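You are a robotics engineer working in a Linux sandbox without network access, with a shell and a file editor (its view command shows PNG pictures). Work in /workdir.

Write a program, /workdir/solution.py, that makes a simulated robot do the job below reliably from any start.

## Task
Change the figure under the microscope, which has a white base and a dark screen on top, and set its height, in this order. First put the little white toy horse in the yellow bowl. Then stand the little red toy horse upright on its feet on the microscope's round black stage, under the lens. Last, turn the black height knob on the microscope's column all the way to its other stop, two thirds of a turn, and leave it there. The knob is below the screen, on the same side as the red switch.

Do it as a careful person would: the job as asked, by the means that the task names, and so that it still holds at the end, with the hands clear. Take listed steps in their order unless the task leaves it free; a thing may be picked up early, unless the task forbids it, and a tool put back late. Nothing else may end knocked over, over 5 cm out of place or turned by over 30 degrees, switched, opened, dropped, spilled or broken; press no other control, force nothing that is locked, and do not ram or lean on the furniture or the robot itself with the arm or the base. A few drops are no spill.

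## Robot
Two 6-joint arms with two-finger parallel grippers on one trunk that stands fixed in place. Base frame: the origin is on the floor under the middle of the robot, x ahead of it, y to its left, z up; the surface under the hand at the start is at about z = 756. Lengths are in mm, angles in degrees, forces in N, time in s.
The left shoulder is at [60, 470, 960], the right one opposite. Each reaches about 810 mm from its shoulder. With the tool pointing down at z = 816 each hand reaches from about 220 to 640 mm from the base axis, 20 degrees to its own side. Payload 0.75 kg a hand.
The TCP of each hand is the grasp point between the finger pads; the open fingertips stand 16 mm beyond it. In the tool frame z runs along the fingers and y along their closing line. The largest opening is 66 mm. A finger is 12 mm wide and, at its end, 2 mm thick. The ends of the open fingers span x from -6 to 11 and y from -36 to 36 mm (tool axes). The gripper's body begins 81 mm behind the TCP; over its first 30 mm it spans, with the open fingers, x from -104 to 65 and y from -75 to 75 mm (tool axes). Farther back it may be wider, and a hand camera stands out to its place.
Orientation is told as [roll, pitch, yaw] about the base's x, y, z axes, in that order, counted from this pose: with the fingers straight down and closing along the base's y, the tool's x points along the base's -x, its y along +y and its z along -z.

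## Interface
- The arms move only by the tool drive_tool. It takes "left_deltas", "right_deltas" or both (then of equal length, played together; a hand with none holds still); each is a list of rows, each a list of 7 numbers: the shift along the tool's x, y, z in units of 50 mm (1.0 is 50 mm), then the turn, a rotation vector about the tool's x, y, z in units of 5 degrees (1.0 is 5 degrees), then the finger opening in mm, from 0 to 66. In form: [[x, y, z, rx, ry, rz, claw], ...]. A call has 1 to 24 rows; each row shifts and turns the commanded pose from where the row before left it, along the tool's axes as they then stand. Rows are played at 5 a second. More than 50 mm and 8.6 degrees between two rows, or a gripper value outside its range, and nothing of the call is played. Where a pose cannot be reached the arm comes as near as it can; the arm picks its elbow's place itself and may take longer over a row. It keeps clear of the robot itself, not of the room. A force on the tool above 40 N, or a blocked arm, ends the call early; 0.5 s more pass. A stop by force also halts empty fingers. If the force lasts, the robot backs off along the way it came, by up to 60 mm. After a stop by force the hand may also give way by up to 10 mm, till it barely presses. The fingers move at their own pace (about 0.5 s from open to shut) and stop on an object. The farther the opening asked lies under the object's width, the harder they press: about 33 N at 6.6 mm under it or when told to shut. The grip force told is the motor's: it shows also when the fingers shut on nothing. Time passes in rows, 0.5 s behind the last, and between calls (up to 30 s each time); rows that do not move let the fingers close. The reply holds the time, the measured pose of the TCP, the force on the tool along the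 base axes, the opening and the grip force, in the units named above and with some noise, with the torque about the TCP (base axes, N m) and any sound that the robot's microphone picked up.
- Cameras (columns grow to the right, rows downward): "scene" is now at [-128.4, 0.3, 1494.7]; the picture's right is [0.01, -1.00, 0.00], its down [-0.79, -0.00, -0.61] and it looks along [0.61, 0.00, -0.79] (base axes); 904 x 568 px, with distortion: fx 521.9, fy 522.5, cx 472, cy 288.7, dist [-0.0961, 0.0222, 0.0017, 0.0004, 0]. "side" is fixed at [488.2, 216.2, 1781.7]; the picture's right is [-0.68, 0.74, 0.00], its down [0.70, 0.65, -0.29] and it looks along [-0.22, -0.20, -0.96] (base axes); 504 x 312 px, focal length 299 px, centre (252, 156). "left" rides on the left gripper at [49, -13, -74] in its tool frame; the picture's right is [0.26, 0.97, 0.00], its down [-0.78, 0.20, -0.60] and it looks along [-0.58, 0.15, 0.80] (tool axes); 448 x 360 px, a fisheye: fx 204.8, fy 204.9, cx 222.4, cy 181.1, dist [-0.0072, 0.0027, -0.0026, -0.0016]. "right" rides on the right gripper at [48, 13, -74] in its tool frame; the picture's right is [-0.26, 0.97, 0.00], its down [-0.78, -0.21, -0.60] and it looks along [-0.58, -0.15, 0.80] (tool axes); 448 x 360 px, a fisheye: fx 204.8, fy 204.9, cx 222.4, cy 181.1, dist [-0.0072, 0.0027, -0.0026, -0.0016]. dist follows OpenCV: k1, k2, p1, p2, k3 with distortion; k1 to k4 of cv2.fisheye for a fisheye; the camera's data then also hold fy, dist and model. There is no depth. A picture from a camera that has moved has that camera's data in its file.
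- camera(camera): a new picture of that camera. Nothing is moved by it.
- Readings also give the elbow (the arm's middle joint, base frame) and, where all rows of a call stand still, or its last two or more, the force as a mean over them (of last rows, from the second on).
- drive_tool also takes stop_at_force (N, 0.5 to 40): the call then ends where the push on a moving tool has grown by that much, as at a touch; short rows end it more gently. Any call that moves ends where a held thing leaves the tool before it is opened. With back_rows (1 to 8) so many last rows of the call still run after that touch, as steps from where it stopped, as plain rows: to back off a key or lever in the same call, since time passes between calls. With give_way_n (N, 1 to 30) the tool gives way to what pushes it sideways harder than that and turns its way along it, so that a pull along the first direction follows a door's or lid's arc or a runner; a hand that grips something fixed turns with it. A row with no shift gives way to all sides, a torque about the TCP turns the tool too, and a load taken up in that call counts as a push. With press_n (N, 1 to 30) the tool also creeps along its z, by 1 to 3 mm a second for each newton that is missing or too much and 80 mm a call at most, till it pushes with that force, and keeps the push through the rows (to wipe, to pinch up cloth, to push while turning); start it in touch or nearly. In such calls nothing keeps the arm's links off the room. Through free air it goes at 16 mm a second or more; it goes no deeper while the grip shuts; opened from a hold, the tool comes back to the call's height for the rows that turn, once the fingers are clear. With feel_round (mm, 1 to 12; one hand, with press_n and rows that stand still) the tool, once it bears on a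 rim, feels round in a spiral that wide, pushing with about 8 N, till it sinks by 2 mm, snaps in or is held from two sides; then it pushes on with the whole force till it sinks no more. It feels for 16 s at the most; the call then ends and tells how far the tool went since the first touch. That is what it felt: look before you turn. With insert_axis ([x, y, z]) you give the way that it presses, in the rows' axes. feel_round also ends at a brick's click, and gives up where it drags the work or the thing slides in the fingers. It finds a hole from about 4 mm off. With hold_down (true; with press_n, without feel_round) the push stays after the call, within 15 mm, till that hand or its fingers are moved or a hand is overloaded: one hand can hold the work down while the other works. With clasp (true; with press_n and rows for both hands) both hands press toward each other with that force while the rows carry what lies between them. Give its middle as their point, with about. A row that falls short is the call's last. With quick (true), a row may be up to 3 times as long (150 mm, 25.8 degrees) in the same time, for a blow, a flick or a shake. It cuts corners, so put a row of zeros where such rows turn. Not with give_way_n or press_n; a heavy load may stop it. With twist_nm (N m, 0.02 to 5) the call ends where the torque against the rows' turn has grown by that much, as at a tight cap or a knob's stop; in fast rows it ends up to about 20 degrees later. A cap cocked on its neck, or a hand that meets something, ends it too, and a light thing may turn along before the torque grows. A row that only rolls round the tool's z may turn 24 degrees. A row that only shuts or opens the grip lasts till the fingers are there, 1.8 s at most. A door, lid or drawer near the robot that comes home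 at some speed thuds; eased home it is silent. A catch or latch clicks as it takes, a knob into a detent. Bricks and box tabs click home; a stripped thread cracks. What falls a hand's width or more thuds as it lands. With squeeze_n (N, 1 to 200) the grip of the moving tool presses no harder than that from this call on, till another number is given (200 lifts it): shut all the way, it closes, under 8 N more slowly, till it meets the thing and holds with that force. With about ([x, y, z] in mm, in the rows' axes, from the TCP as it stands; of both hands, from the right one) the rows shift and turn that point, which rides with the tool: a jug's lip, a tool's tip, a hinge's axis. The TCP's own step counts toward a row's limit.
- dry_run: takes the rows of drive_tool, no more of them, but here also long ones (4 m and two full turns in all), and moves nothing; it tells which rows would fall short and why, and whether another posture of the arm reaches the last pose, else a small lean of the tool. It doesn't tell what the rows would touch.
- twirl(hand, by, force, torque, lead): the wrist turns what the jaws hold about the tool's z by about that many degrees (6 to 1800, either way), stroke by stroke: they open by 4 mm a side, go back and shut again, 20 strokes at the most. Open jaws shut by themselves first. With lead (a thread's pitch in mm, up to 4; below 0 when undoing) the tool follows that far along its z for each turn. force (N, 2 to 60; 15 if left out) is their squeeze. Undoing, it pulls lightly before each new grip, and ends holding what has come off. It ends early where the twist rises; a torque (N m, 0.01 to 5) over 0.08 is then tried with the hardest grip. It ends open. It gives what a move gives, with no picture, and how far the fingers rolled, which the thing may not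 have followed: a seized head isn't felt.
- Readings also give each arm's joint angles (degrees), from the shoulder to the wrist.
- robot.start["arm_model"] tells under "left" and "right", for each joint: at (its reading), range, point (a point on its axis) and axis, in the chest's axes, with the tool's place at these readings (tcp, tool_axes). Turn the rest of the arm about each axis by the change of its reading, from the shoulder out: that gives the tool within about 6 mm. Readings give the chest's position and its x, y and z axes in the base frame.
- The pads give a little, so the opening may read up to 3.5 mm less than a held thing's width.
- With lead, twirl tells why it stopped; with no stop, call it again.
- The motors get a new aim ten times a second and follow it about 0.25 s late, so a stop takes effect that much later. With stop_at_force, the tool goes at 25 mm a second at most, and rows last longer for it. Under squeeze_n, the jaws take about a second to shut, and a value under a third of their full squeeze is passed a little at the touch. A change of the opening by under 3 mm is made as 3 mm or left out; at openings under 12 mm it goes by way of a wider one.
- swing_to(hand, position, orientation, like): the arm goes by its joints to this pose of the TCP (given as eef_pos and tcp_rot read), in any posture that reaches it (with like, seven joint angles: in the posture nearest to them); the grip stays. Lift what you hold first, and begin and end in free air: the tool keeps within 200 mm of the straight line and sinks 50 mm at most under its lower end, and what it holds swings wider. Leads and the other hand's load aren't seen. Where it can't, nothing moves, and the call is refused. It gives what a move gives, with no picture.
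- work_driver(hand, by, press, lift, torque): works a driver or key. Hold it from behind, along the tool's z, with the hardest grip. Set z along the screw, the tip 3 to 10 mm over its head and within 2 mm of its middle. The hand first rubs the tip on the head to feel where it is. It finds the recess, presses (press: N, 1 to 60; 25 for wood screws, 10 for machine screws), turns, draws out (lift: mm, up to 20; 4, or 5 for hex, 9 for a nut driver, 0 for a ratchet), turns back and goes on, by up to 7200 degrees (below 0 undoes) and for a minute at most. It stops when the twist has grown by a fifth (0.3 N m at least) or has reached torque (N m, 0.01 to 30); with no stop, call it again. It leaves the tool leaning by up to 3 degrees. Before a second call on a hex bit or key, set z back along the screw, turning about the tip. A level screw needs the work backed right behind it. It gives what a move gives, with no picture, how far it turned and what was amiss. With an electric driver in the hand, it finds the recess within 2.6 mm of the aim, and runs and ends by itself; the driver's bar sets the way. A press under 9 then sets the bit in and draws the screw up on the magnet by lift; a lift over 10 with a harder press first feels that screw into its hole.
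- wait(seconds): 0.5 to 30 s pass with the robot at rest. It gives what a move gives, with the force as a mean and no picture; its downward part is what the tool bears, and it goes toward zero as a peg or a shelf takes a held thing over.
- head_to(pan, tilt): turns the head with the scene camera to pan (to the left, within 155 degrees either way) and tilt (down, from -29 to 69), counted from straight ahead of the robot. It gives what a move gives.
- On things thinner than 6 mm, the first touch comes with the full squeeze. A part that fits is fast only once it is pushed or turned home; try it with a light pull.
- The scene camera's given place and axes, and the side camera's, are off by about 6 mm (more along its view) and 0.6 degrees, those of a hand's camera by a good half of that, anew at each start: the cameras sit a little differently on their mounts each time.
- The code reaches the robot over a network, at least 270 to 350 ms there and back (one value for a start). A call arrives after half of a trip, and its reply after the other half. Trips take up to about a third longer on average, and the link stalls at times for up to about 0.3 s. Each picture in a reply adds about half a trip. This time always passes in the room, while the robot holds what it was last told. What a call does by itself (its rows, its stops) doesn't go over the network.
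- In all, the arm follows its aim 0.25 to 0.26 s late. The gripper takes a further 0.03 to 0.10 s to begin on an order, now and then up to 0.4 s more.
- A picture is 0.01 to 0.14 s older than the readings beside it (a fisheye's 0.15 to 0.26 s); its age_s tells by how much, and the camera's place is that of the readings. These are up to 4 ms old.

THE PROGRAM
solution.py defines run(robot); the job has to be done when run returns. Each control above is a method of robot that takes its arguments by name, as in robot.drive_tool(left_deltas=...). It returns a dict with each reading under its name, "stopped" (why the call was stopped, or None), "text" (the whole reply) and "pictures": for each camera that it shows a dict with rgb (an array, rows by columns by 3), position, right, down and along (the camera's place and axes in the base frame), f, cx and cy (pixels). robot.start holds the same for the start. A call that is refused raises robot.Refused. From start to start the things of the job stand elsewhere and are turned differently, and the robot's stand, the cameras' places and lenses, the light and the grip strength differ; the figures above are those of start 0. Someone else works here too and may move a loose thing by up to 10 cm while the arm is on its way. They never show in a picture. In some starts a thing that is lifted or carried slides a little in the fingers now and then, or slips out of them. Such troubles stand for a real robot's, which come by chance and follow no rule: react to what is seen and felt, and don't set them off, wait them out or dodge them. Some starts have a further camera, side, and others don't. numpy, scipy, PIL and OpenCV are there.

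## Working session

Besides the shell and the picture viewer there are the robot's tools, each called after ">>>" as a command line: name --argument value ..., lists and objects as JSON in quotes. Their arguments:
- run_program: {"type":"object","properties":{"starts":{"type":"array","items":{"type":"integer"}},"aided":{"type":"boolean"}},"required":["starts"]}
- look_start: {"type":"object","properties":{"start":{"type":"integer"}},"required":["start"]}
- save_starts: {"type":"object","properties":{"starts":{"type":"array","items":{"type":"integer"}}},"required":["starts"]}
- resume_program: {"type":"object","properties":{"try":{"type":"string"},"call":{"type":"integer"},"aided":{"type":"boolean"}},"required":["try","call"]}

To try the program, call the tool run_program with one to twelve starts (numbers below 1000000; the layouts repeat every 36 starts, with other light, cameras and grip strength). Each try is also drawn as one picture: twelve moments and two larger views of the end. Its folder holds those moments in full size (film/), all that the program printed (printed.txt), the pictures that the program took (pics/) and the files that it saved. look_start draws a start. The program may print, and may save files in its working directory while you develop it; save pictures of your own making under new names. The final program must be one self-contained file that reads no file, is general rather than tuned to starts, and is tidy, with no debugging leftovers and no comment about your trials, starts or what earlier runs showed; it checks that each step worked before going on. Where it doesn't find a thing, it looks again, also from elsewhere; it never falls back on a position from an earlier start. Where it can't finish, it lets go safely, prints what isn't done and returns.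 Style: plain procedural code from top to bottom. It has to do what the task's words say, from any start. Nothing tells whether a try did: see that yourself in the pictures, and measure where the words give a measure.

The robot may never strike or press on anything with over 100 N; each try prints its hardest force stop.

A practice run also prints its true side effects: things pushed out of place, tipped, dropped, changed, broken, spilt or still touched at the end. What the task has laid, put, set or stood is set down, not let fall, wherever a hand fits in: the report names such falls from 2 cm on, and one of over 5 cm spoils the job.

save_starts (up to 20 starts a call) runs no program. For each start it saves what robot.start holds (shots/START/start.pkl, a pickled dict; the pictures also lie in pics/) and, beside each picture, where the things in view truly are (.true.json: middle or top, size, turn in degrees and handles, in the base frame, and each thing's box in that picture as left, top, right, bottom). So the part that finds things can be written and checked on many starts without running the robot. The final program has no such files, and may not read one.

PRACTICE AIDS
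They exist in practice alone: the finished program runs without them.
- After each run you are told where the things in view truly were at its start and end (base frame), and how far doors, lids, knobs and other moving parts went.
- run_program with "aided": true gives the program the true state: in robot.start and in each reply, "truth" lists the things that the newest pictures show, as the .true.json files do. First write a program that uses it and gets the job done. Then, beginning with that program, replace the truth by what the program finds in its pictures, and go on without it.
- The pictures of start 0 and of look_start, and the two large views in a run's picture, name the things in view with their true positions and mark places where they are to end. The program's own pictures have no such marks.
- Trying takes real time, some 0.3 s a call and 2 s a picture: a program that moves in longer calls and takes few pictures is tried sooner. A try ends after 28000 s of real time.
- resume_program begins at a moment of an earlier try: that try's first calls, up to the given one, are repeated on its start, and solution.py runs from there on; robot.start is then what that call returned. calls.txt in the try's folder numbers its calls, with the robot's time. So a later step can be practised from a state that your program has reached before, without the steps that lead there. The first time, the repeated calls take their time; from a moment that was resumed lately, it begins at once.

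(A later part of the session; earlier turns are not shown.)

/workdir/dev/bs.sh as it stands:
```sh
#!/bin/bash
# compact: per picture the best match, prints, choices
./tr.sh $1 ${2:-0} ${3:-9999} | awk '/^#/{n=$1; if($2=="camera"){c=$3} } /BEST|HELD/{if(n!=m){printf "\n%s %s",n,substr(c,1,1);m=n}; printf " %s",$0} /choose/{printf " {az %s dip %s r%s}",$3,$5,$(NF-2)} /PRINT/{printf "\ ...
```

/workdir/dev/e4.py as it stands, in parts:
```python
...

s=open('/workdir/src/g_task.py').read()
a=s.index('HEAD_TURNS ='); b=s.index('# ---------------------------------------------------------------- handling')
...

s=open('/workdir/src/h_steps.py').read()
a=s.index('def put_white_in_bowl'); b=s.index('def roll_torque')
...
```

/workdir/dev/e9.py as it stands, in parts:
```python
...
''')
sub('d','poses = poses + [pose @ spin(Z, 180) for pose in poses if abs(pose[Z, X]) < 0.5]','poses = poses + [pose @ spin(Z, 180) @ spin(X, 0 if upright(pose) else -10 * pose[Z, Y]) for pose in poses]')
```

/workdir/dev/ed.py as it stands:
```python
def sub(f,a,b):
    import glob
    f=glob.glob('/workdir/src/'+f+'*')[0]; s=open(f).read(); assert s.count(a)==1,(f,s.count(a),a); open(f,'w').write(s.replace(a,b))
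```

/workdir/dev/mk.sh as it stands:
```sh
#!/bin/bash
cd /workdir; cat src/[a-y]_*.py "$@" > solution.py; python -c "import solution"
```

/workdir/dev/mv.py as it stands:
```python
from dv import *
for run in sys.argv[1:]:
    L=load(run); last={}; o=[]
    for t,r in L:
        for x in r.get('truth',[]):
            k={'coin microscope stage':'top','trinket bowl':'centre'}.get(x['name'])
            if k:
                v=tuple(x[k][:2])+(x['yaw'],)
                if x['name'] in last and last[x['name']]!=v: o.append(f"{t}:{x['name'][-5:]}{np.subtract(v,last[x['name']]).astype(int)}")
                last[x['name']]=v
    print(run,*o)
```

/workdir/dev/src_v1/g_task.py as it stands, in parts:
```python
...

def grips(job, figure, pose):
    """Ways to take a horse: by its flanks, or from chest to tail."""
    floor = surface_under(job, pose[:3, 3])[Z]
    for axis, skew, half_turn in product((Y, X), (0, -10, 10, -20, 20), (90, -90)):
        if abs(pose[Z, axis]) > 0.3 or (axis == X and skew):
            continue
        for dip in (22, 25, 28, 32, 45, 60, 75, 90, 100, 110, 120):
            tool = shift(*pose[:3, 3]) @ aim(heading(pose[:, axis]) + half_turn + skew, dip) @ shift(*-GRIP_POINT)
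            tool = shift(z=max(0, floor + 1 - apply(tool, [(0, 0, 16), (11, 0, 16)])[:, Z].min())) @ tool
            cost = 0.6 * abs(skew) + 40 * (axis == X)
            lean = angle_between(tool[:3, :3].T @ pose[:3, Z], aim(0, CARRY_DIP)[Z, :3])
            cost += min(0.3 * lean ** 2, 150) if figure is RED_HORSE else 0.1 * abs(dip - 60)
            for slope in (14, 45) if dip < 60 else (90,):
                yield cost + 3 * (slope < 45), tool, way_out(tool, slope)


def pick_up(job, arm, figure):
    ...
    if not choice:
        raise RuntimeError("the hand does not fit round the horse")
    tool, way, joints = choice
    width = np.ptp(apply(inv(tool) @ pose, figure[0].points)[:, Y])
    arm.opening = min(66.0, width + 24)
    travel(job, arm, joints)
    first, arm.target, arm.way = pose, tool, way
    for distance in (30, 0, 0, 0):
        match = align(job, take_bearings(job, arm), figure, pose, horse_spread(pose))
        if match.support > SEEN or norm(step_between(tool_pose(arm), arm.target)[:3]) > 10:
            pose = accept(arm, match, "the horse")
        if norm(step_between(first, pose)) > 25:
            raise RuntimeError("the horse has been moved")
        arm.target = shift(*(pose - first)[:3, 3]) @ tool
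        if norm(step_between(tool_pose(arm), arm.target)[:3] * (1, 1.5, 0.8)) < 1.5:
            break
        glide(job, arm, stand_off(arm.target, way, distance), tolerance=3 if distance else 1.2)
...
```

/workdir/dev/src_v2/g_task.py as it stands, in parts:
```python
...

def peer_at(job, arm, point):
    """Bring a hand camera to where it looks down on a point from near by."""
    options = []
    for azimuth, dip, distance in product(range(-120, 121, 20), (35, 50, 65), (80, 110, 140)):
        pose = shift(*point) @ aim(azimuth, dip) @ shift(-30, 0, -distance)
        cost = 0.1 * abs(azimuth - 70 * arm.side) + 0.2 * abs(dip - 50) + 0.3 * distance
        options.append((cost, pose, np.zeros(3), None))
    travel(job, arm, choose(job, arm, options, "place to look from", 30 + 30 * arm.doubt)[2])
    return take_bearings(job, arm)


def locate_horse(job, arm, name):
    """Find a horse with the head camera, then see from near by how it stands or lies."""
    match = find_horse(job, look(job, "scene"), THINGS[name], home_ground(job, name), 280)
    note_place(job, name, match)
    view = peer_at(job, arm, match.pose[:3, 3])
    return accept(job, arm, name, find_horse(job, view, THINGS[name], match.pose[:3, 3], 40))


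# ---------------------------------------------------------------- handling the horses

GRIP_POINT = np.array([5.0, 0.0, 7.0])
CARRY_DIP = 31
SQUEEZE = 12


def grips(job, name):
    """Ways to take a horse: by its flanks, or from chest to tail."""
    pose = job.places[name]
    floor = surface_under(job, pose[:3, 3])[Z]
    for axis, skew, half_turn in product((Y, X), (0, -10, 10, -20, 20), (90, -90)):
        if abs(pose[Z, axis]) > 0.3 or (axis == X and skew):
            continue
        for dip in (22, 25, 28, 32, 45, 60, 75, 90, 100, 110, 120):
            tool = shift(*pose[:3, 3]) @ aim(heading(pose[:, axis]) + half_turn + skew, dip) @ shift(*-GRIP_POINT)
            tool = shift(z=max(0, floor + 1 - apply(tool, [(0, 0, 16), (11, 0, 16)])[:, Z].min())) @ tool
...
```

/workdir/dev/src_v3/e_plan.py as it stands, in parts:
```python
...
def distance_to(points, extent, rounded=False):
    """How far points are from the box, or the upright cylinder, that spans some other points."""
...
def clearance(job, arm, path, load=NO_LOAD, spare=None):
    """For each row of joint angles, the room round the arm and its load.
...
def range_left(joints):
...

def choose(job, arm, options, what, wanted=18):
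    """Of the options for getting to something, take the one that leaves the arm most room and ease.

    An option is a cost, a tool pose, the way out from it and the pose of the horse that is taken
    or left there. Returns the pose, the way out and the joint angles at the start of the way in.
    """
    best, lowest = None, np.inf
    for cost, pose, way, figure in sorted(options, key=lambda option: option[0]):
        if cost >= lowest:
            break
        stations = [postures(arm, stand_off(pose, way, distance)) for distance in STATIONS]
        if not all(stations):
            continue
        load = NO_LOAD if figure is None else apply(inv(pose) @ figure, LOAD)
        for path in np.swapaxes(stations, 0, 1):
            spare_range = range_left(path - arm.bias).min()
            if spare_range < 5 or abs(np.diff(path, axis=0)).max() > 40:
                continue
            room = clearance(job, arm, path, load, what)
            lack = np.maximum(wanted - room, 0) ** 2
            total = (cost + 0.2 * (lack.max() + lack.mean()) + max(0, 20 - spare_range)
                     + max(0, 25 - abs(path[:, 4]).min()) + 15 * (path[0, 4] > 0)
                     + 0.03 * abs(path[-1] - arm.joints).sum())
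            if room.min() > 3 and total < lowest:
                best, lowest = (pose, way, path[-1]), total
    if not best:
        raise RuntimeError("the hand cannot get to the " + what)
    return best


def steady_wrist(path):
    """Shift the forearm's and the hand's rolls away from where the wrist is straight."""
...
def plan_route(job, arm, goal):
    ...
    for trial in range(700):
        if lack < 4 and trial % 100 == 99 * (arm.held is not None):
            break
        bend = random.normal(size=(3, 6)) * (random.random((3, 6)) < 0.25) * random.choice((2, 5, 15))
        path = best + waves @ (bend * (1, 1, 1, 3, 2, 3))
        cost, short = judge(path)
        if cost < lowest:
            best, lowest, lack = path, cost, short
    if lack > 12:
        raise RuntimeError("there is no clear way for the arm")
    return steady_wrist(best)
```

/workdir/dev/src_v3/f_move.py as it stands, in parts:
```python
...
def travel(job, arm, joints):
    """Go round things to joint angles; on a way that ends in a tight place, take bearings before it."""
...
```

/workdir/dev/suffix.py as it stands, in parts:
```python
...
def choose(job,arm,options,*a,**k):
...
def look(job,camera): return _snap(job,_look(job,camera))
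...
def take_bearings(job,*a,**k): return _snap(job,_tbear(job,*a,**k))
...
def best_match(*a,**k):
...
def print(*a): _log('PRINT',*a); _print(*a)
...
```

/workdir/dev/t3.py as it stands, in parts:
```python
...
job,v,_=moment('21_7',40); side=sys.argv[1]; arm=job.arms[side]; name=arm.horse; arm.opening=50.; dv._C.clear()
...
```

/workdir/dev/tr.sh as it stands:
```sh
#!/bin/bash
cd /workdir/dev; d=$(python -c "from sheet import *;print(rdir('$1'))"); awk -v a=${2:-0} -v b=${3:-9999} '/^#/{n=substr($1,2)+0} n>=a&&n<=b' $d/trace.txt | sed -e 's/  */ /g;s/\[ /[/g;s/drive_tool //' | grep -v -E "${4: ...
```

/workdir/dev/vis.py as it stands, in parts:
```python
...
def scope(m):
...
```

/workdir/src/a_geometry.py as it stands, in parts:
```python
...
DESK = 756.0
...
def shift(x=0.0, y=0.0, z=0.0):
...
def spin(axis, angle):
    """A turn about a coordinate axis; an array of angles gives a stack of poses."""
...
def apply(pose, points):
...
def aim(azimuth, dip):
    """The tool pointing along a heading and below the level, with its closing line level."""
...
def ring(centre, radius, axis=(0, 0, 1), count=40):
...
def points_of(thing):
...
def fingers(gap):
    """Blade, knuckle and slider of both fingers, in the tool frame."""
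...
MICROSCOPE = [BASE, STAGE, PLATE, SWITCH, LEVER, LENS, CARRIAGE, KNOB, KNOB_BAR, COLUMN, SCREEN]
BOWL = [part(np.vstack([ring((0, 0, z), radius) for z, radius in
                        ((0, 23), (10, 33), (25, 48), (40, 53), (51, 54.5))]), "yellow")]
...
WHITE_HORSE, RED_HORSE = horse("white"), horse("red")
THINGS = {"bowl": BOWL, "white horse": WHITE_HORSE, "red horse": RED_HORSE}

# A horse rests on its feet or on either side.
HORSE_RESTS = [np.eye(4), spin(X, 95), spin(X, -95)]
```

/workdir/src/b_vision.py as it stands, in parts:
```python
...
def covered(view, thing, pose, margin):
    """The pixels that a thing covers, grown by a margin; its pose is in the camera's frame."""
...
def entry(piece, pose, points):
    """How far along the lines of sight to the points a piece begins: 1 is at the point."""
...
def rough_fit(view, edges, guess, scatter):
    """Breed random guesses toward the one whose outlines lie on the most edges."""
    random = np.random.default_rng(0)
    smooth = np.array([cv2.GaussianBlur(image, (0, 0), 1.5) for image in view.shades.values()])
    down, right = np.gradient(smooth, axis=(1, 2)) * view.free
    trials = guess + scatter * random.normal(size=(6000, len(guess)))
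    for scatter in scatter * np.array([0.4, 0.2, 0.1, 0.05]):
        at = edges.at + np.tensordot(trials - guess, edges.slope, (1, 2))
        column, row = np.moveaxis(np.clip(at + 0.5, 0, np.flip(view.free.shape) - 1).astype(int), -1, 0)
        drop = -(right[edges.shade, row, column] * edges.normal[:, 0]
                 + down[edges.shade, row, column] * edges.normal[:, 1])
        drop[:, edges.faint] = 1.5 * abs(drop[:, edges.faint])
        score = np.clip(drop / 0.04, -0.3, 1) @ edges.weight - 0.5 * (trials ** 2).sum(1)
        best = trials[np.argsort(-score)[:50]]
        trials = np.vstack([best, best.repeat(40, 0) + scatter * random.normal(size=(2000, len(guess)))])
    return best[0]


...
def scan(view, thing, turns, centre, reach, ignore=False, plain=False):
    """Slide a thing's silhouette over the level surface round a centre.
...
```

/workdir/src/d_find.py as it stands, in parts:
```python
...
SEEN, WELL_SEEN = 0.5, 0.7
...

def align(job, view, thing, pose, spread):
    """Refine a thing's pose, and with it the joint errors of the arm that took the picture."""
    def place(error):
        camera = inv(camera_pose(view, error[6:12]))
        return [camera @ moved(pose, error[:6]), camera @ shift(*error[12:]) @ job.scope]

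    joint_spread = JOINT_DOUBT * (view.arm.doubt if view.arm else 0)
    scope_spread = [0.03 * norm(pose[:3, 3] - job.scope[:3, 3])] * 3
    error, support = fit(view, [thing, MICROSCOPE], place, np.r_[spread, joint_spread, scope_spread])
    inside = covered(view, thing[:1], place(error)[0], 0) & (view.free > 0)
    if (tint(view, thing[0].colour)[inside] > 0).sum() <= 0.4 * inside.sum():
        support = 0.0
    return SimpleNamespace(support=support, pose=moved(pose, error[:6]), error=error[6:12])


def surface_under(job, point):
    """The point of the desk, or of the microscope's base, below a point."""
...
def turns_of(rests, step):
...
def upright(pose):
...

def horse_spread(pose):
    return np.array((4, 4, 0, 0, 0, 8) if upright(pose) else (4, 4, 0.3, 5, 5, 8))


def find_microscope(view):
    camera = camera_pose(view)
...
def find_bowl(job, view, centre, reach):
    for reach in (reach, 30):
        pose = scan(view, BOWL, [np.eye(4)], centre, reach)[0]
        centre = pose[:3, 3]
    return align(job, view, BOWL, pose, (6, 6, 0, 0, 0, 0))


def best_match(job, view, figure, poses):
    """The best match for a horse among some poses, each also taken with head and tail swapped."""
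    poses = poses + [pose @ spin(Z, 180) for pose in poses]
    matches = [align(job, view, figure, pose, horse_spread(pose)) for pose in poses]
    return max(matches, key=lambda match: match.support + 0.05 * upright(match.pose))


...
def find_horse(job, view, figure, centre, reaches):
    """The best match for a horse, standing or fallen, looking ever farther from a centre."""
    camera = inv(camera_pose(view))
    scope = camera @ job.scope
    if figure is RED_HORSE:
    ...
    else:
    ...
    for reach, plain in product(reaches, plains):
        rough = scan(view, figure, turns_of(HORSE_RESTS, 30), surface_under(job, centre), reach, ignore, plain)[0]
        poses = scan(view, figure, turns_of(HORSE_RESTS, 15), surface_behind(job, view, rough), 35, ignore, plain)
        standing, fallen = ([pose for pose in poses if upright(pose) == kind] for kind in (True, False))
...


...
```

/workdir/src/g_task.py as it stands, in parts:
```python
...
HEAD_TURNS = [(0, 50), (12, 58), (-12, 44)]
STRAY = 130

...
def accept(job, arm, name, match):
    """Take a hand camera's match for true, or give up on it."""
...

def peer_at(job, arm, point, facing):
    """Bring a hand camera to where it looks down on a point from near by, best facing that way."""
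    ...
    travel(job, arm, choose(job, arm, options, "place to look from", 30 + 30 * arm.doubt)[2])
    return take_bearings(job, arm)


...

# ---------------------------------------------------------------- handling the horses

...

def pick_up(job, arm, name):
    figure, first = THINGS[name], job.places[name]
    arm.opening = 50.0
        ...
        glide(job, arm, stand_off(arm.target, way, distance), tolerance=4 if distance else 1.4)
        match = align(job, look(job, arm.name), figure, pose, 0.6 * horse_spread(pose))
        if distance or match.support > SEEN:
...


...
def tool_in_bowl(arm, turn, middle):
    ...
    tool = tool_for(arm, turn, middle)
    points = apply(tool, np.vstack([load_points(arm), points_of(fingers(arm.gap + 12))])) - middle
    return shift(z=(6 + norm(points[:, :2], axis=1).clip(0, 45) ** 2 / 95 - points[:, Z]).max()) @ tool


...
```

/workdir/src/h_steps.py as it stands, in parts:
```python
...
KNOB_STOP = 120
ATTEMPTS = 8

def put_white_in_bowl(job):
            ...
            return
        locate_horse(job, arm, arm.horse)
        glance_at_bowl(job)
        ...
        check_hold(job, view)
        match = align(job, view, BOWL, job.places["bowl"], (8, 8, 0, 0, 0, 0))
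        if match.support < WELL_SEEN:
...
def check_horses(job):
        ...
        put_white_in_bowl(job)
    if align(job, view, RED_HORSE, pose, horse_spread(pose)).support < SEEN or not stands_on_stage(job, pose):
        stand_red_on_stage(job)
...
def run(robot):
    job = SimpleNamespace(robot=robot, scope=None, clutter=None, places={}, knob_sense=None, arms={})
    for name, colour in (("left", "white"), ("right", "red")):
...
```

```bash
cd /workdir/dev; python - <<'E'
from ed import sub
sub('e','''    rooms += [distance_to(apply(inv(pose), points), points_of(THINGS[name]), name == "bowl")
              for name, pose in job.places.items() if name != spare]
''','''    for name in job.places.keys() - {spare}:
        local = apply(inv(job.places[name]), points)
        room = distance_to(local, points_of(THINGS[name]), name == "bowl")
        under_rim = (norm(local[..., :2], axis=-1) - 26 - 0.9 * local[..., Z]) / 1.35
        rooms.append(np.maximum(room, under_rim) if name == "bowl" else room)
''')
sub('g','width = np.ptp(apply(inv(tool) @ first, figure[0].points)[:, Y])','width = 2 * abs(apply(inv(tool) @ first, BODY_AND_LEGS)[:, Y]).max()')
sub('g','GRIP_POINT =','BODY_AND_LEGS = points_of(RED_HORSE[:1] + RED_HORSE[3:])\nGRIP_POINT =')
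sub('g','(40, 0, 60)[axis]','(40, 0, 30)[axis]')
sub('f','''        if arm.held is not None and arm.gap < 3:''','''        if arm.held is not None and arm.gap < 3:''')
E
OMP_NUM_THREADS=1 python t3.py left | cut -c1-8;  cd ..; dev/mk.sh dev/suffix.py dev/exp.py
```

```text
33 1.0 [
```

>>> run_program --starts '[25,10823,7,8]' --aided true

```text
start 25: the program ran to its end; ended at 488 s after 170 calls; force stops 0; side effects: none; picture: runs/023_start25/film.png
truly, at the start (base frame, mm): toy horse middle [441.0, -22.0, 795.0], turned 90.0 degrees; trinket bowl middle [419.0, 202.0, 782.0], turned 57.0 degrees; toy horse middle [484.0, -345.0, 779.0], turned -118.0 degrees; coin microscope stage top [441.0, -27.0, 772.0], turned -120.0 degrees; coin microscope middle [462.0, -40.0, 901.0], turned -120.0 degrees; coin microscope lamp switch middle [380.0, -59.0, 777.0], turned to -0.0 degrees (shut 0.0, open 40.0); desk lamp arm middle [596.0, -134.0, 1292.0], turned to 0.1 degrees (shut -15.0, open 35.0); rubber stamp middle [670.0, -150.0, 795.0], turned 100.0 degrees; coin microscope plug middle [555.0, 110.0, 777.0], turned 89.0 degrees; coin microscope cord middle [598.0, 35.0, 770.0]; desk lamp middle [605.0, -450.0, 1041.0], turned 90.0 degrees; desk lamp switch middle [642.0, -420.0, 783.0], turned to -0.0 degrees (shut 0.0, open 40.0); ink pad middle [670.0, -29.0, 764.0], turned 91.0 degrees
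truly, at the end (base frame, mm): toy horse middle [421.0, 205.0, 772.0], turned 57.0 degrees; trinket bowl middle [418.0, 202.0, 782.0], turned 58.0 degrees; toy horse middle [436.0, -31.0, 795.0], turned -95.0 degrees; coin microscope stage top [441.0, -28.0, 772.0], turned -119.0 degrees; coin microscope focus dial middle [473.0, -84.0, 908.0], turned to 240.0 degrees (shut 0.0, open 240.0)
truly, parts that move: coin microscope lamp switch turns from 0 (shut) to 40 (open) degrees: -0 at the start, -0 to -0 on the way, -0 at the end; desk lamp arm turns from -15 (shut) to 35 (open) degrees: 0.1 at the start, 0.1 to 0.1 on the way, 0.1 at the end; desk lamp switch turns from 0 (shut) to 40 (open) degrees: -0 at the start, -0 to -0 on the way, -0 at the end; calculator point key slides from 0 (shut) to 2 (open) mm: -0 at the start, -0 to -0 on the way, -0 at the end; calculator zero key slides from 0 (shut) to 2 (open) mm: -0 at the start, -0 to -0 on the way, -0 at the end; calculator equals key slides from 0 (shut) to 2 (open) mm: -0 at the start, -0 to -0 on the way, -0 at the end; calculator plus key slides from 0 (shut) to 2 (open) mm: -0 at the start, -0 to -0 on the way, -0 at the end; calculator two key slides from 0 (shut) to 2 (open) mm: -0 at the start, -0 to -0 on the way, -0 at the end
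XX drop left [429. 101. 874.]
Trouble: held thing left
Trouble: the white horse slipped out of the fingers
XX drop right [ 464. -359.  838.]
Trouble: held thing left
Trouble: the red horse slipped out of the fingers
Done: the white horse is in the bowl, the red one on the stage, the knob at its other stop.

start 10823: the program ran to its end; ended at 526 s after 179 calls; force stops 0; side effects: none; picture: runs/023_start10823/film.png
truly, at the start (base frame, mm): toy horse middle [441.0, -22.0, 795.0], turned 90.0 degrees; trinket bowl middle [412.0, 267.0, 782.0], turned 126.0 degrees; toy horse middle [455.0, -296.0, 779.0], turned -113.0 degrees; coin microscope stage top [441.0, -27.0, 772.0], turned -120.0 degrees; coin microscope focus dial middle [472.0, -83.0, 908.0], turned to 0.0 degrees (shut 0.0, open 240.0); coin microscope middle [462.0, -39.0, 901.0], turned -120.0 degrees; coin microscope lamp switch middle [380.0, -58.0, 777.0], turned to -0.0 degrees (shut 0.0, open 40.0); desk lamp arm middle [596.0, -134.0, 1292.0], turned to 0.1 degrees (shut -15.0, open 35.0); rubber stamp middle [670.0, -150.0, 795.0], turned 100.0 degrees; coin microscope plug middle [555.0, 110.0, 777.0], turned 89.0 degrees; coin microscope cord middle [598.0, 35.0, 770.0]; desk lamp middle [605.0, -450.0, 1041.0], turned 90.0 degrees; desk lamp switch middle [642.0, -420.0, 783.0], turned to -0.0 degrees (shut 0.0, open 40.0); ink pad middle [670.0, -29.0, 764.0], turned 91.0 degrees
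truly, at the end (base frame, mm): toy horse middle [489.0, 292.0, 773.0], turned -34.0 degrees; trinket bowl middle [485.0, 295.0, 782.0], turned 122.0 degrees; toy horse middle [444.0, -38.0, 795.0], turned -16.0 degrees; coin microscope stage top [441.0, -27.0, 772.0], turned -119.0 degrees; coin microscope focus dial middle [472.0, -83.0, 908.0], turned to 240.0 degrees (shut 0.0, open 240.0)
truly, parts that move: coin microscope focus dial turns from 0 (shut) to 240 (open) degrees: 0 at the start, 0 to 240 on the way, 240 at the end; coin microscope lamp switch turns from 0 (shut) to 40 (open) degrees: -0 at the start, -0 to -0 on the way, -0 at the end; desk lamp arm turns from -15 (shut) to 35 (open) degrees: 0.1 at the start, 0.1 to 0.1 on the way, 0.1 at the end; desk lamp switch turns from 0 (shut) to 40 (open) degrees: -0 at the start, -0 to -0 on the way, -0 at the end; calculator point key slides from 0 (shut) to 2 (open) mm: -0 at the start, -0 to -0 on the way, -0 at the end; calculator zero key slides from 0 (shut) to 2 (open) mm: -0 at the start, -0 to -0 on the way, -0 at the end; calculator equals key slides from 0 (shut) to 2 (open) mm: -0 at the start, -0 to -0 on the way, -0 at the end; calculator plus key slides from 0 (shut) to 2 (open) mm: -0 at the start, -0 to -0 on the way, -0 at the end
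XX drop left [419.  99. 849.]
Trouble: held thing left
Trouble: the white horse slipped out of the fingers
XX drop right [ 398. -261.  841.]
Trouble: held thing left
Trouble: the red horse slipped out of the fingers
Done: the white horse is in the bowl, the red one on the stage, the knob at its other stop.

start 7: the program ran to its end; ended at 661 s after 228 calls; force stops 0; side effects: none; picture: runs/023_start7/film.png
truly, at the start (base frame, mm): toy horse middle [441.0, -72.0, 795.0], turned 90.0 degrees; trinket bowl middle [424.0, 136.0, 782.0], turned -124.0 degrees; toy horse middle [352.0, -376.0, 779.0], turned 119.0 degrees; coin microscope stage top [441.0, -77.0, 772.0], turned -120.0 degrees; coin microscope focus dial middle [472.0, -133.0, 908.0], turned to 0.0 degrees (shut 0.0, open 240.0); coin microscope middle [462.0, -89.0, 901.0], turned -120.0 degrees; coin microscope lamp switch middle [380.0, -108.0, 777.0], turned to -0.0 degrees (shut 0.0, open 40.0); coin microscope plug middle [555.0, 60.0, 777.0], turned 89.0 degrees; desk lamp arm middle [596.0, -184.0, 1292.0], turned to 0.1 degrees (shut -15.0, open 35.0); coin microscope cord middle [598.0, -15.0, 770.0]; model lorry middle [620.0, 150.0, 776.0], turned 110.0 degrees; calculator point key middle [702.0, 56.0, 771.0], slid to -0.0 (shut 0.0, open 2.0); calculator zero key middle [702.0, 78.0, 771.0], slid to -0.0 (shut 0.0, open 2.0); calculator equals key middle [702.0, 34.0, 771.0], slid to -0.0 (shut 0.0, open 2.0); calculator plus key middle [702.0, 12.0, 771.0], slid to -0.0 (shut 0.0, open 2.0); ink pad middle [670.0, -79.0, 764.0], turned 91.0 degrees
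truly, at the end (base frame, mm): toy horse middle [427.0, 132.0, 773.0], turned -130.0 degrees; trinket bowl middle [425.0, 136.0, 782.0], turned -122.0 degrees; toy horse middle [438.0, -82.0, 795.0], turned -100.0 degrees; coin microscope stage top [442.0, -79.0, 772.0], turned -119.0 degrees; coin microscope focus dial middle [474.0, -134.0, 908.0], turned to 240.0 degrees (shut 0.0, open 240.0)
truly, parts that move: coin microscope focus dial turns from 0 (shut) to 240 (open) degrees: 0 at the start, 0 to 240 on the way, 240 at the end; coin microscope lamp switch turns from 0 (shut) to 40 (open) degrees: -0 at the start, -0 to -0 on the way, -0 at the end; desk lamp arm turns from -15 (shut) to 35 (open) degrees: 0.1 at the start, 0.1 to 0.1 on the way, 0.1 at the end; calculator point key slides from 0 (shut) to 2 (open) mm: -0 at the start, -0 to -0 on the way, -0 at the end; calculator zero key slides from 0 (shut) to 2 (open) mm: -0 at the start, -0 to -0 on the way, -0 at the end; calculator equals key slides from 0 (shut) to 2 (open) mm: -0 at the start, -0 to -0 on the way, -0 at the end; calculator plus key slides from 0 (shut) to 2 (open) mm: -0 at the start, -0 to -0 on the way, -0 at the end; calculator one key slides from 0 (shut) to 2 (open) mm: -0 at the start, -0 to -0 on the way, -0 at the end
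XX drop left [434.  43. 873.]
Trouble: held thing left
Trouble: the white horse slipped out of the fingers
XX drop right [ 398. -410.  862.]
Trouble: held thing left
Trouble: the red horse slipped out of the fingers
Trouble: the hand cannot get to the stage with this grip
Done: the white horse is in the bowl, the red one on the stage, the knob at its other stop.

start 8: the program ran to its end; ended at 517 s after 87 calls; force stops 0; side effects: lead horse was dropped, not set down; toy horse was let fall 7 cm into its place; picture: runs/023_start8/film.png
truly, at the start (base frame, mm): toy horse middle [441.0, -22.0, 795.0], turned 90.0 degrees; trinket bowl middle [343.0, 255.0, 782.0], turned -47.0 degrees; toy horse middle [367.0, -225.0, 779.0], turned -134.0 degrees; coin microscope stage top [441.0, -27.0, 772.0], turned -120.0 degrees; coin microscope focus dial middle [472.0, -83.0, 908.0], turned to 0.0 degrees (shut 0.0, open 240.0); coin microscope middle [462.0, -40.0, 901.0], turned -120.0 degrees; coin microscope lamp switch middle [380.0, -59.0, 777.0], turned to -0.0 degrees (shut 0.0, open 40.0); coin microscope plug middle [555.0, 110.0, 777.0], turned 89.0 degrees; desk lamp arm middle [596.0, -134.0, 1292.0], turned to 0.1 degrees (shut -15.0, open 35.0); coin microscope cord middle [598.0, 35.0, 770.0]; model lorry middle [620.0, 200.0, 776.0], turned 110.0 degrees; rubber stamp middle [670.0, -150.0, 795.0], turned 100.0 degrees
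truly, at the end (base frame, mm): toy horse middle [377.0, 198.0, 773.0], turned 87.0 degrees; trinket bowl middle [343.0, 255.0, 782.0], turned -47.0 degrees; toy horse middle [367.0, -225.0, 779.0], turned -134.0 degrees; coin microscope stage top [441.0, -27.0, 772.0], turned -120.0 degrees; coin microscope focus dial middle [472.0, -83.0, 908.0], turned to 0.0 degrees (shut 0.0, open 240.0)
truly, parts that move: coin microscope focus dial turns from 0 (shut) to 240 (open) degrees: 0 at the start, 0 to 0 on the way, 0 at the end; coin microscope lamp switch turns from 0 (shut) to 40 (open) degrees: -0 at the start, -0 to -0 on the way, -0 at the end; desk lamp arm turns from -15 (shut) to 35 (open) degrees: 0.1 at the start, 0.1 to 0.1 on the way, 0.1 at the end; calculator point key slides from 0 (shut) to 2 (open) mm: -0 at the start, -0 to -0 on the way, -0 at the end; calculator equals key slides from 0 (shut) to 2 (open) mm: -0 at the start, -0 to -0 on the way, -0 at the end; calculator zero key slides from 0 (shut) to 2 (open) mm: -0 at the start, -0 to -0 on the way, -0 at the end; calculator plus key slides from 0 (shut) to 2 (open) mm: -0 at the start, -0 to -0 on the way, -0 at the end; calculator two key slides from 0 (shut) to 2 (open) mm: -0 at the start, -0 to -0 on the way, -0 at the end
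XX drop left [358.  89. 856.]
Trouble: held thing left
Trouble: the white horse slipped out of the fingers
Trouble: the white horse is not to be found
Trouble: the hand cannot get to the place to look from
Trouble: the white horse is not to be found
Trouble: there is no clear way for the arm
Trouble: there is no clear way for the arm
Trouble: there is no clear way for the arm
Trouble: there is no clear way for the arm
Not done: putting the white horse in the bowl; standing the red horse on the stage; turning the knob to its other stop; seeing that both horses are in their places
```

```bash
cd /workdir/dev; python mv.py 23_10823 23_25 23_7; ./bs.sh 23_10823 28 200 | cut -c1-200; ./bs.sh 23_8 28 100 | sed 's/\[[0-9 -]*\] y[-0-9]* t[0-9]* 0.[0-4][0-9]*//g' | cut -c1-200; python v1.py "23_8:$(grep -E '^#[0-9]+ camera (scene locate|left peer)' ../runs/023_start8/trace.txt | cut -d' ' -f1 | tr -d '#' | sed -n '3,10p' | paste -sd,)"
```

```text
23_10823 41 follow: bowl[71 29  0] 67 follow: bowl[ 0 -1  0] 68 follow: bowl[-1 -1  0] 71 let_go: bowl[ 0 -1  0] 72 let_go: bowl[-1 -2  0] 73 follow: bowl[ 3  3 -3] 74 follow: bowl[ 1  1 -1] 153 let_go:stage[-1  0  0] 168 persist:stage[1 0 1]
23_25 31 put_white_in_bowl: bowl[ 0  0 -1] 75 follow: bowl[ 0 -1  0] 76 let_go: bowl[-1 -1  0] 77 let_go: bowl[-1 -3  1] 78 follow: bowl[1 3 0] 79 follow: bowl[0 2 1] 159 persist:stage[ 0 -2  1] 160 persist:stage[0 1 0]
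23_7 30 put_white_in_bowl: bowl[0 1 0] 69 follow: bowl[1 0 0] 70 let_go: bowl[1 2 0] 71 let_go: bowl[2 2 1] 72 follow: bowl[-1 -1  0] 73 follow: bowl[-2 -4  1] 217 persist:stage[ 1 -2  1]

#28 XX drop left [419 99 849]
#29 Trouble: held thing left
#31 Trouble: the white horse slipped out of the fingers
#39 s [394 92 778] y75 t0 0.0 [431 55 778] y-45 t0 0.57 [440 202 763] y-8 t97 0.72 {az 0 dip 50 r[52]}
#42 l [439 200 763] y-8 t96 0.91 [438 198 763] y-9 t96 0.92 {az 81 dip 60 r[9.5]}
#47 l [440 199 763] y-6 t96 0.95 {az 60 dip 55 r[26]}
#64 l H[492 295 857] y-25 t92 T [6.4 -0. 10] 
#66 l H[487 296 824] y-25 t91 T [6.4 0.1 9.9] 
#79 s [456 -295 778] y-116 t0 0.81 {az 60 dip 65 r[58]}
#82 r [457 -295 778] y-113 t0 0.93 [463 -296 778] y-112 t0 0.93 {az 67 dip 32 r[16]}
#84 r [458 -294 778] y-113 t0 0.88
#93 r H[438 -348 836] y-113 t0 T [5.5 -0. 5.3]  {az 0 dip 29 r[8.]}
#94 XX drop right [398 -261 841]
#95 Trouble: held thing left
#98 Trouble: the red horse slipped out of the fingers
#105 s [471 -234 764] y27 t95 0.74 {az 60 dip 50 r[62]}
#108 r [472 -233 763] y25 t96 0.86 [474 -233 763] y24 t96 0.87 {az -246 dip 110 r[14]}
#114 r [475 -232 763] y23 t96 0.95
#131 r H[472 -231 838] y24 t97 T [2.9 0.3 12 ]  {az 70 dip 20 r[11]}
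#136 r H[422 -93 817] y-17 t9 T [2.1 0.3 12] 
#138 r H[441 -49 806] y-19 t9 T [1.3 0.1 14] 
#140 r H[447 -30 800] y-19 t9 T [0.5 0.1 15] 
#145 r H[449 -26 798] y-19 t14 T [-0.2 -0.1 15] 
#149 r H[449 -27 798] y-20 t13 T [-1.1 -0.2 15] 
#157 r [450 -29 794] y-18 t0 0.73
#179 Done: the white horse is in the bowl, the red one on the stage, the kn

#28 Trouble: the white horse slipped out of the fingers
#36 s  [424 47 778] y161 t0 0.54 [386 192 764] y-29 t95 0.52  [585 229 778] y-151 t0 0.5  {az -40 dip 35 r[48]}
#39 l  [504 59 778] y165 t0 0.55 [504 59 778] y165 t0 0.55 [656 -151 764] y76 t94 0.54  {az -100 dip 50 r[55]}
#42 l      {az -80 dip 50 r[55]}
#44 l     
#44 Trouble: the white horse is not to be found
#52 s  [398 47 778] y-164 t0 0.54   [584 229 778] y-151 t0 0.56 [427 -72 794] y60 t0 0.52 {az 0 dip 35 r[55]}
#55 l     [741 97 764] y90 t97 0.69
#55 Trouble: the hand cannot get to the place to look from
#63 s  [400 49 778] y-162 t0 0.53   [585 229 778] y-151 t0 0.53  {az -40 dip 35 r[48]}
#66 l  [461 70 778] y180 t0 0.52 [461 70 778] y180 t0 0.52 [480 66 778] y166 t0 0.6 [458 -58 780] y60 t96 0.63 {az -20 dip 35 r[38]}
#68 l  [518 3. 780] y131 t94 0.4  [638 17 764] y-30 t95 0.52  {az -20 dip 35 r[5.7]}
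#74 l [627 24 763] y150 t96 0.57 [672 52 764] y170 t92 0.54 [672 52 764] y170 t92 0.54  
#74 Trouble: the white horse is not to be found
#75 Trouble: there is no clear way for the arm
#76 Trouble: there is no clear way for the arm
#77 Trouble: there is no clear way for the arm
#78 Trouble: there is no clear way for the arm
#87 Not done: putting the white horse in the bowl; standing the red horse 
```

View /workdir/pics/m.png

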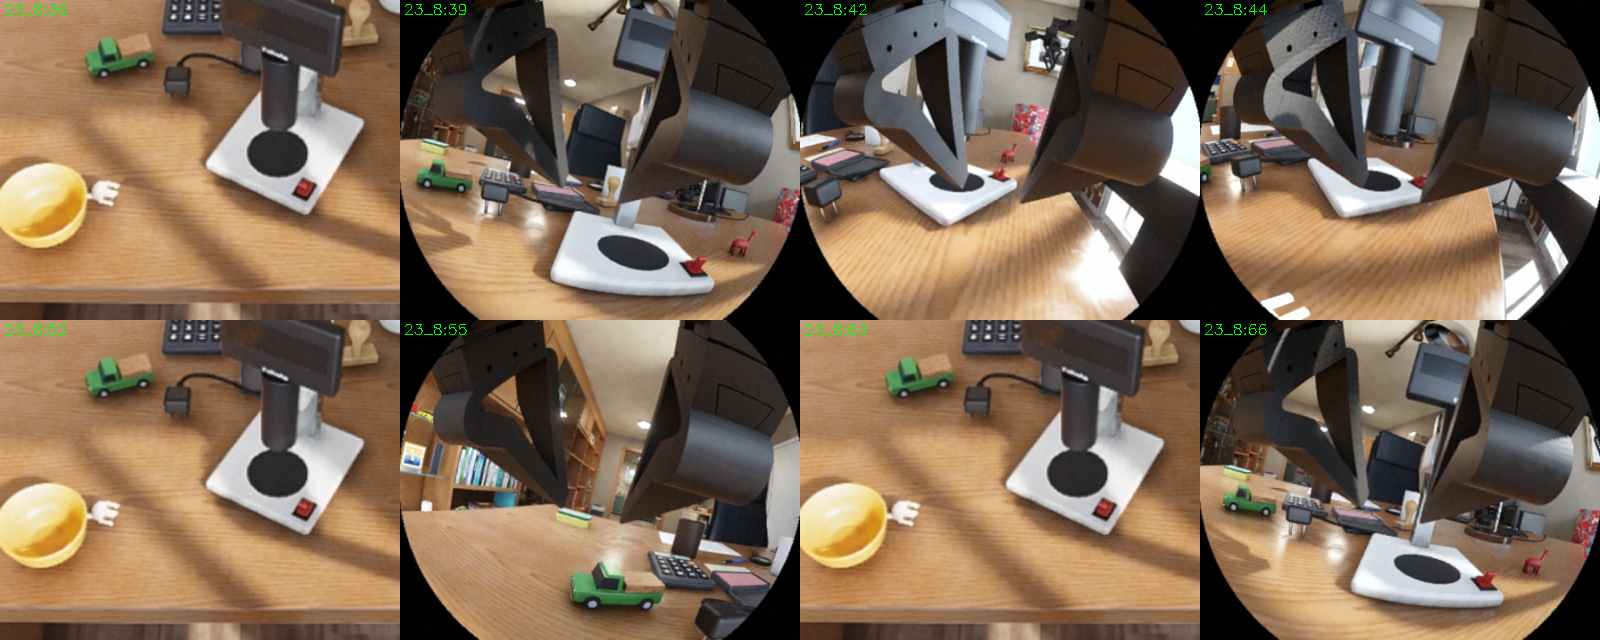

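```bash
cd /workdir/dev; ./tr.sh 23_10823 39 41 'fit|truth|BEST' | cut -c1-170; cat > e10.py <<'E'
from ed import sub
s=open('/workdir/src/g_task.py').read()
a=s.index('def peer_at'); b=s.index('# ---------------------------------------------------------------- handling')
s=s[:a]+'''def peer_at(job, arm, point):
    """Bring a hand camera to where it has a clear view of a point; after a dead end, from another side."""
    facing = FACINGS[len(job.dead_ends) % len(FACINGS)] * arm.side
    screens = [(piece, job.scope) for piece in MICROSCOPE] + [(BOWL[0], job.places["bowl"])]
    options = []
    for azimuth, dip, distance in product(range(-120, 121, 20), (35, 50, 65, 80), (80, 110, 140)):
        pose = shift(*point) @ aim(azimuth, dip) @ shift(-30, 0, -distance)
        camera = inv(pose @ arm.eye)
        sights = apply(camera, ring(point, 20, count=8))
        hidden = np.any([entry(piece, camera @ place, sights) < 1 for piece, place in screens], axis=0)
        cost = 0.15 * abs(azimuth - facing) + 0.2 * abs(dip - 55) + 0.3 * distance + 25 * hidden.sum()
        options.append((cost, pose, np.zeros(3), None))
    travel(job, arm, choose(job, arm, options, "place to look from", 30 + 30 * arm.doubt, 25)[2])
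    return take_bearings(job, arm)


def locate_horse(job, arm):
    """Find the arm's horse with the head camera, then see from near by how it stands or lies."""
    figure, last, overview = THINGS[arm.horse], job.places[arm.horse][:3, 3], look(job, "scene")
    for pose in job.dead_ends[-3:]:
        overview.free[covered(overview, figure, inv(overview.pose) @ pose, 3)] = 0
    far = find_horse(job, overview, figure, last, (40, STRAY, 200))
    spot = far.pose[:3, 3] if far.support > SEEN else last
    view = peer_at(job, arm, spot)
    matches = best_match(job, view, figure, [far.pose]), find_horse(job, view, figure, spot, (40, STRAY))
    second_opinions = [align(job, overview, figure, match.pose).support for match in matches]
    near = matches[np.argmax([2 * match.support for match in matches] + np.array(second_opinions))]
    if near.support < (0.58 if norm(near.pose[:3, 3] - spot) < 30 else WELL_SEEN):
        job.dead_ends.append(far.pose)
        raise RuntimeError(f"the {arm.horse} is not where it seemed to be")
    job.dead_ends = []
    return accept(job, arm, arm.horse, near)


'''+s[b:]
s=s.replace('STRAY = 130','FACINGS = (70, 110, 0, 40)\nSTRAY = 130')
s=s.replace('''def pick_up(job, arm, name):
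    figure, first = THINGS[name], job.places[name]''','''def pick_up(job, arm):
    """Close in on the arm's horse, correcting by sight on the way; grip it and back out."""
    name, figure, first = arm.horse, THINGS[arm.horse], job.places[arm.horse]''')
s=s.replace('figure, pose, 0.6 * horse_spread(pose))','figure, pose, 0.6)')
s=s.replace('points_of(fingers(arm.gap + 12))','points_of(fingers(arm.gap + 14)) + (0, 0, 3)')
open('/workdir/src/g_task.py','w').write(s)
s=open('/workdir/src/h_steps.py').read()
s=s.replace('(job, arm, arm.horse)','(job, arm)').replace(', (8, 8, 0, 0, 0, 0))',')').replace(', horse_spread(pose))',')').replace('ATTEMPTS = 8','ATTEMPTS = 10')
s=s.replace('places={}, knob_sense=None, arms={})','places={}, dead_ends=[], knob_sense=None,\n                          arms={}, random=np.random.default_rng(0))')
open('/workdir/src/h_steps.py','w').write(s)
sub('d','def align(job, view, thing, pose, spread):','def align(job, view, thing, pose, doubt=1.0):')
sub('d','''    joint_spread = JOINT''','''    spread = (8, 8, 0, 0, 0, 0) if thing is BOWL else (4, 4, 0, 0, 0, 8) if upright(pose) else (4, 4, 1, 5, 5, 8)
    joint_spread = JOINT''')
sub('d','np.r_[spread, joint_spread','np.r_[doubt * np.array(spread), joint_spread')
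sub('d','''def horse_spread(pose):
    return np.array((4, 4, 0, 0, 0, 8) if upright(pose) else (4, 4, 0.3, 5, 5, 8))


''','')
sub('d','BOWL, pose, (6, 6, 0, 0, 0, 0))','BOWL, pose)')
sub('d','figure, pose, horse_spread(pose))','figure, pose)')
sub('d','[pose @ spin(Z, 180) for pose in poses]','[pose @ spin(Z, 180) for pose in poses if abs(pose[Z, X]) < 0.5]')
sub('d','''        rough = scan(view, figure, turns_of(HORSE_RESTS, 30), surface_under(job, centre), reach, ignore, plain)[0]
''','''        middle = surface_under(job, (min(centre[X], job.scope[X, 3] + 140 - reach), centre[Y], DESK))
        rough = scan(view, figure, turns_of(HORSE_RESTS, 30), middle, reach, ignore, plain)[0]
''')
sub('a','''on its feet or on either side.
HORSE_RESTS = [np.eye(4), spin(X, 95), spin(X, -95)]''','''on its feet, on either side or on its nose.
HORSE_RESTS = [np.eye(4), spin(X, 95), spin(X, -95), spin(Y, 67)]''')
sub('e','what, wanted=18):','what, wanted=18, least=3):')
sub('e','room.min() > 3 and','room.min() > least and')
sub('e','    random = np.random.default_rng(0)\n','    random = job.random\n')
sub('e','''    if lack > 12:
        raise''','''    best = steady_wrist(best)
    if clearance(job, arm, best, load).min() < min(first - 2, last - 2, 15) or range_left(best - arm.bias).min() < -3:
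        raise''')
sub('e','    return steady_wrist(best)','    return best')
E
python e10.py; cat > exp3.py <<'E'

# ---- development experiment: the program's belief is shifted, as if a thing had been moved
_B={}
_peer=peer_at
def peer_at(job,arm,point):
    if arm.name not in _B:
        _B[arm.name]=1; r=np.random.default_rng(int(abs(job.robot.start['left_eef_pos'][0]*10))+arm.side+1)
        a=r.uniform(0,6.3); d=r.uniform(40,100)*np.array([np.cos(a),np.sin(a),0]); print('XX shift',arm.name,d.round())
        if arm.name=='right':
            fr=_sys._getframe(1); point+=d
    return _peer(job,arm,point)
E
cd ..; dev/mk.sh dev/suffix.py dev/exp3.py
```

```text
#39 camera scene locate_horse<put_white_in_bowl
 choose az 0 dip 50 way [0. 0. 0.] q [54. 13. 123. 117. -35. -76.] room [52.1] 0.4 s
 route room [128 152 168 179 169 160 151 142 136 121 112 110 111 103 71] zmax 1097.0 0.0 s
#40 travel<peer_at<locate_horse 24 t 146.0 [436.2, 166.5, 999.1] q [39 0 122 96 0 -62] F [2 0 -1] Mz 0.06 gap 31.8 0.0 
#41 travel<peer_at<locate_horse 11 t 149.0 [372.9, 205.2, 866.5] q [55 12 124 120 -36 -78] F [-2 2 -1] Mz 0.04 gap 31.8 0.0 
 miss [-0.6 -1.1 0.9] [1 -23 7 18 35 -14] sag [7 -54 -43 -3 -1 9] slack [15 64 37 26 26 30]
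```

>>> run_program --starts '[10823]' --aided true

```text
start 10823: the program ran to its end; ended at 300 s after 103 calls; force stops 0; side effects: none; picture: runs/024_start10823/film.png
truly, at the start (base frame, mm): toy horse middle [441.0, -22.0, 795.0], turned 90.0 degrees; trinket bowl middle [412.0, 267.0, 782.0], turned 126.0 degrees; toy horse middle [455.0, -296.0, 779.0], turned -113.0 degrees; coin microscope stage top [441.0, -27.0, 772.0], turned -120.0 degrees; coin microscope focus dial middle [472.0, -83.0, 908.0], turned to 0.0 degrees (shut 0.0, open 240.0); coin microscope middle [462.0, -39.0, 901.0], turned -120.0 degrees; coin microscope lamp switch middle [380.0, -58.0, 777.0], turned to -0.0 degrees (shut 0.0, open 40.0); desk lamp arm middle [596.0, -134.0, 1292.0], turned to 0.1 degrees (shut -15.0, open 35.0); rubber stamp middle [670.0, -150.0, 795.0], turned 100.0 degrees; coin microscope plug middle [555.0, 110.0, 777.0], turned 89.0 degrees; coin microscope cord middle [598.0, 35.0, 770.0]; desk lamp middle [605.0, -450.0, 1041.0], turned 90.0 degrees; desk lamp switch middle [642.0, -420.0, 783.0], turned to -0.0 degrees (shut 0.0, open 40.0); ink pad middle [670.0, -29.0, 764.0], turned 91.0 degrees
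truly, at the end (base frame, mm): toy horse middle [409.0, 277.0, 786.0], turned 86.0 degrees; trinket bowl middle [412.0, 267.0, 782.0], turned 126.0 degrees; toy horse middle [436.0, -26.0, 795.0], turned 180.0 degrees; coin microscope stage top [441.0, -27.0, 772.0], turned -119.0 degrees; coin microscope focus dial middle [473.0, -83.0, 908.0], turned to 240.0 degrees (shut 0.0, open 240.0)
truly, parts that move: coin microscope focus dial turns from 0 (shut) to 240 (open) degrees: 0 at the start, 0 to 240 on the way, 240 at the end; coin microscope lamp switch turns from 0 (shut) to 40 (open) degrees: -0 at the start, -0 to -0 on the way, -0 at the end; desk lamp arm turns from -15 (shut) to 35 (open) degrees: 0.1 at the start, 0.1 to 0.1 on the way, 0.1 at the end; desk lamp switch turns from 0 (shut) to 40 (open) degrees: -0 at the start, -0 to -0 on the way, -0 at the end; calculator point key slides from 0 (shut) to 2 (open) mm: -0 at the start, -0 to -0 on the way, -0 at the end; calculator equals key slides from 0 (shut) to 2 (open) mm: -0 at the start, -0 to -0 on the way, -0 at the end; calculator zero key slides from 0 (shut) to 2 (open) mm: -0 at the start, -0 to -0 on the way, -0 at the end; calculator plus key slides from 0 (shut) to 2 (open) mm: -0 at the start, -0 to -0 on the way, -0 at the end
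XX shift left [-63. -28.   0.]
XX shift right [-11. -61.   0.]
Trouble: there is no clear way for the arm
Done: the white horse is in the bowl, the red one on the stage, the knob at its other stop.
```

```bash
cd /workdir; ls; wc -l src/*.py; cat dev/bs.sh; dev/bs.sh 24_10823 | head -100
```

```text
dev
pics
runs
shots
solution.py
src
start0
tab.py
  156 src/a_geometry.py
  272 src/b_vision.py
   75 src/c_kin.py
  163 src/d_find.py
  155 src/e_plan.py
  113 src/f_move.py
  215 src/g_task.py
  171 src/h_steps.py
 1320 total
#!/bin/bash
# compact: per picture the best match, prints, choices
./tr.sh $1 ${2:-0} ${3:-9999} | awk '/^#/{n=$1; if($2=="camera"){c=$3} } /BEST|HELD/{if(n!=m){printf "\n%s %s",n,substr(c,1,1);m=n}; printf " %s",$0} /choose/{printf " {az %s dip %s r%s}",$3,$5,$(NF-2)} /PRINT/{printf "\n%s %s",n,substr($0,7,70)}' | sed -e 's/ in tool/ T/g;s/\([0-9][0-9]\)\.[0-9]*/\1/g;s/yaw /y/g;s/tilt /t/g;s/ BEST //g;s/ HELD /H/g'; echo
dev/bs.sh: line 3: ./tr.sh: No such file or directory
```

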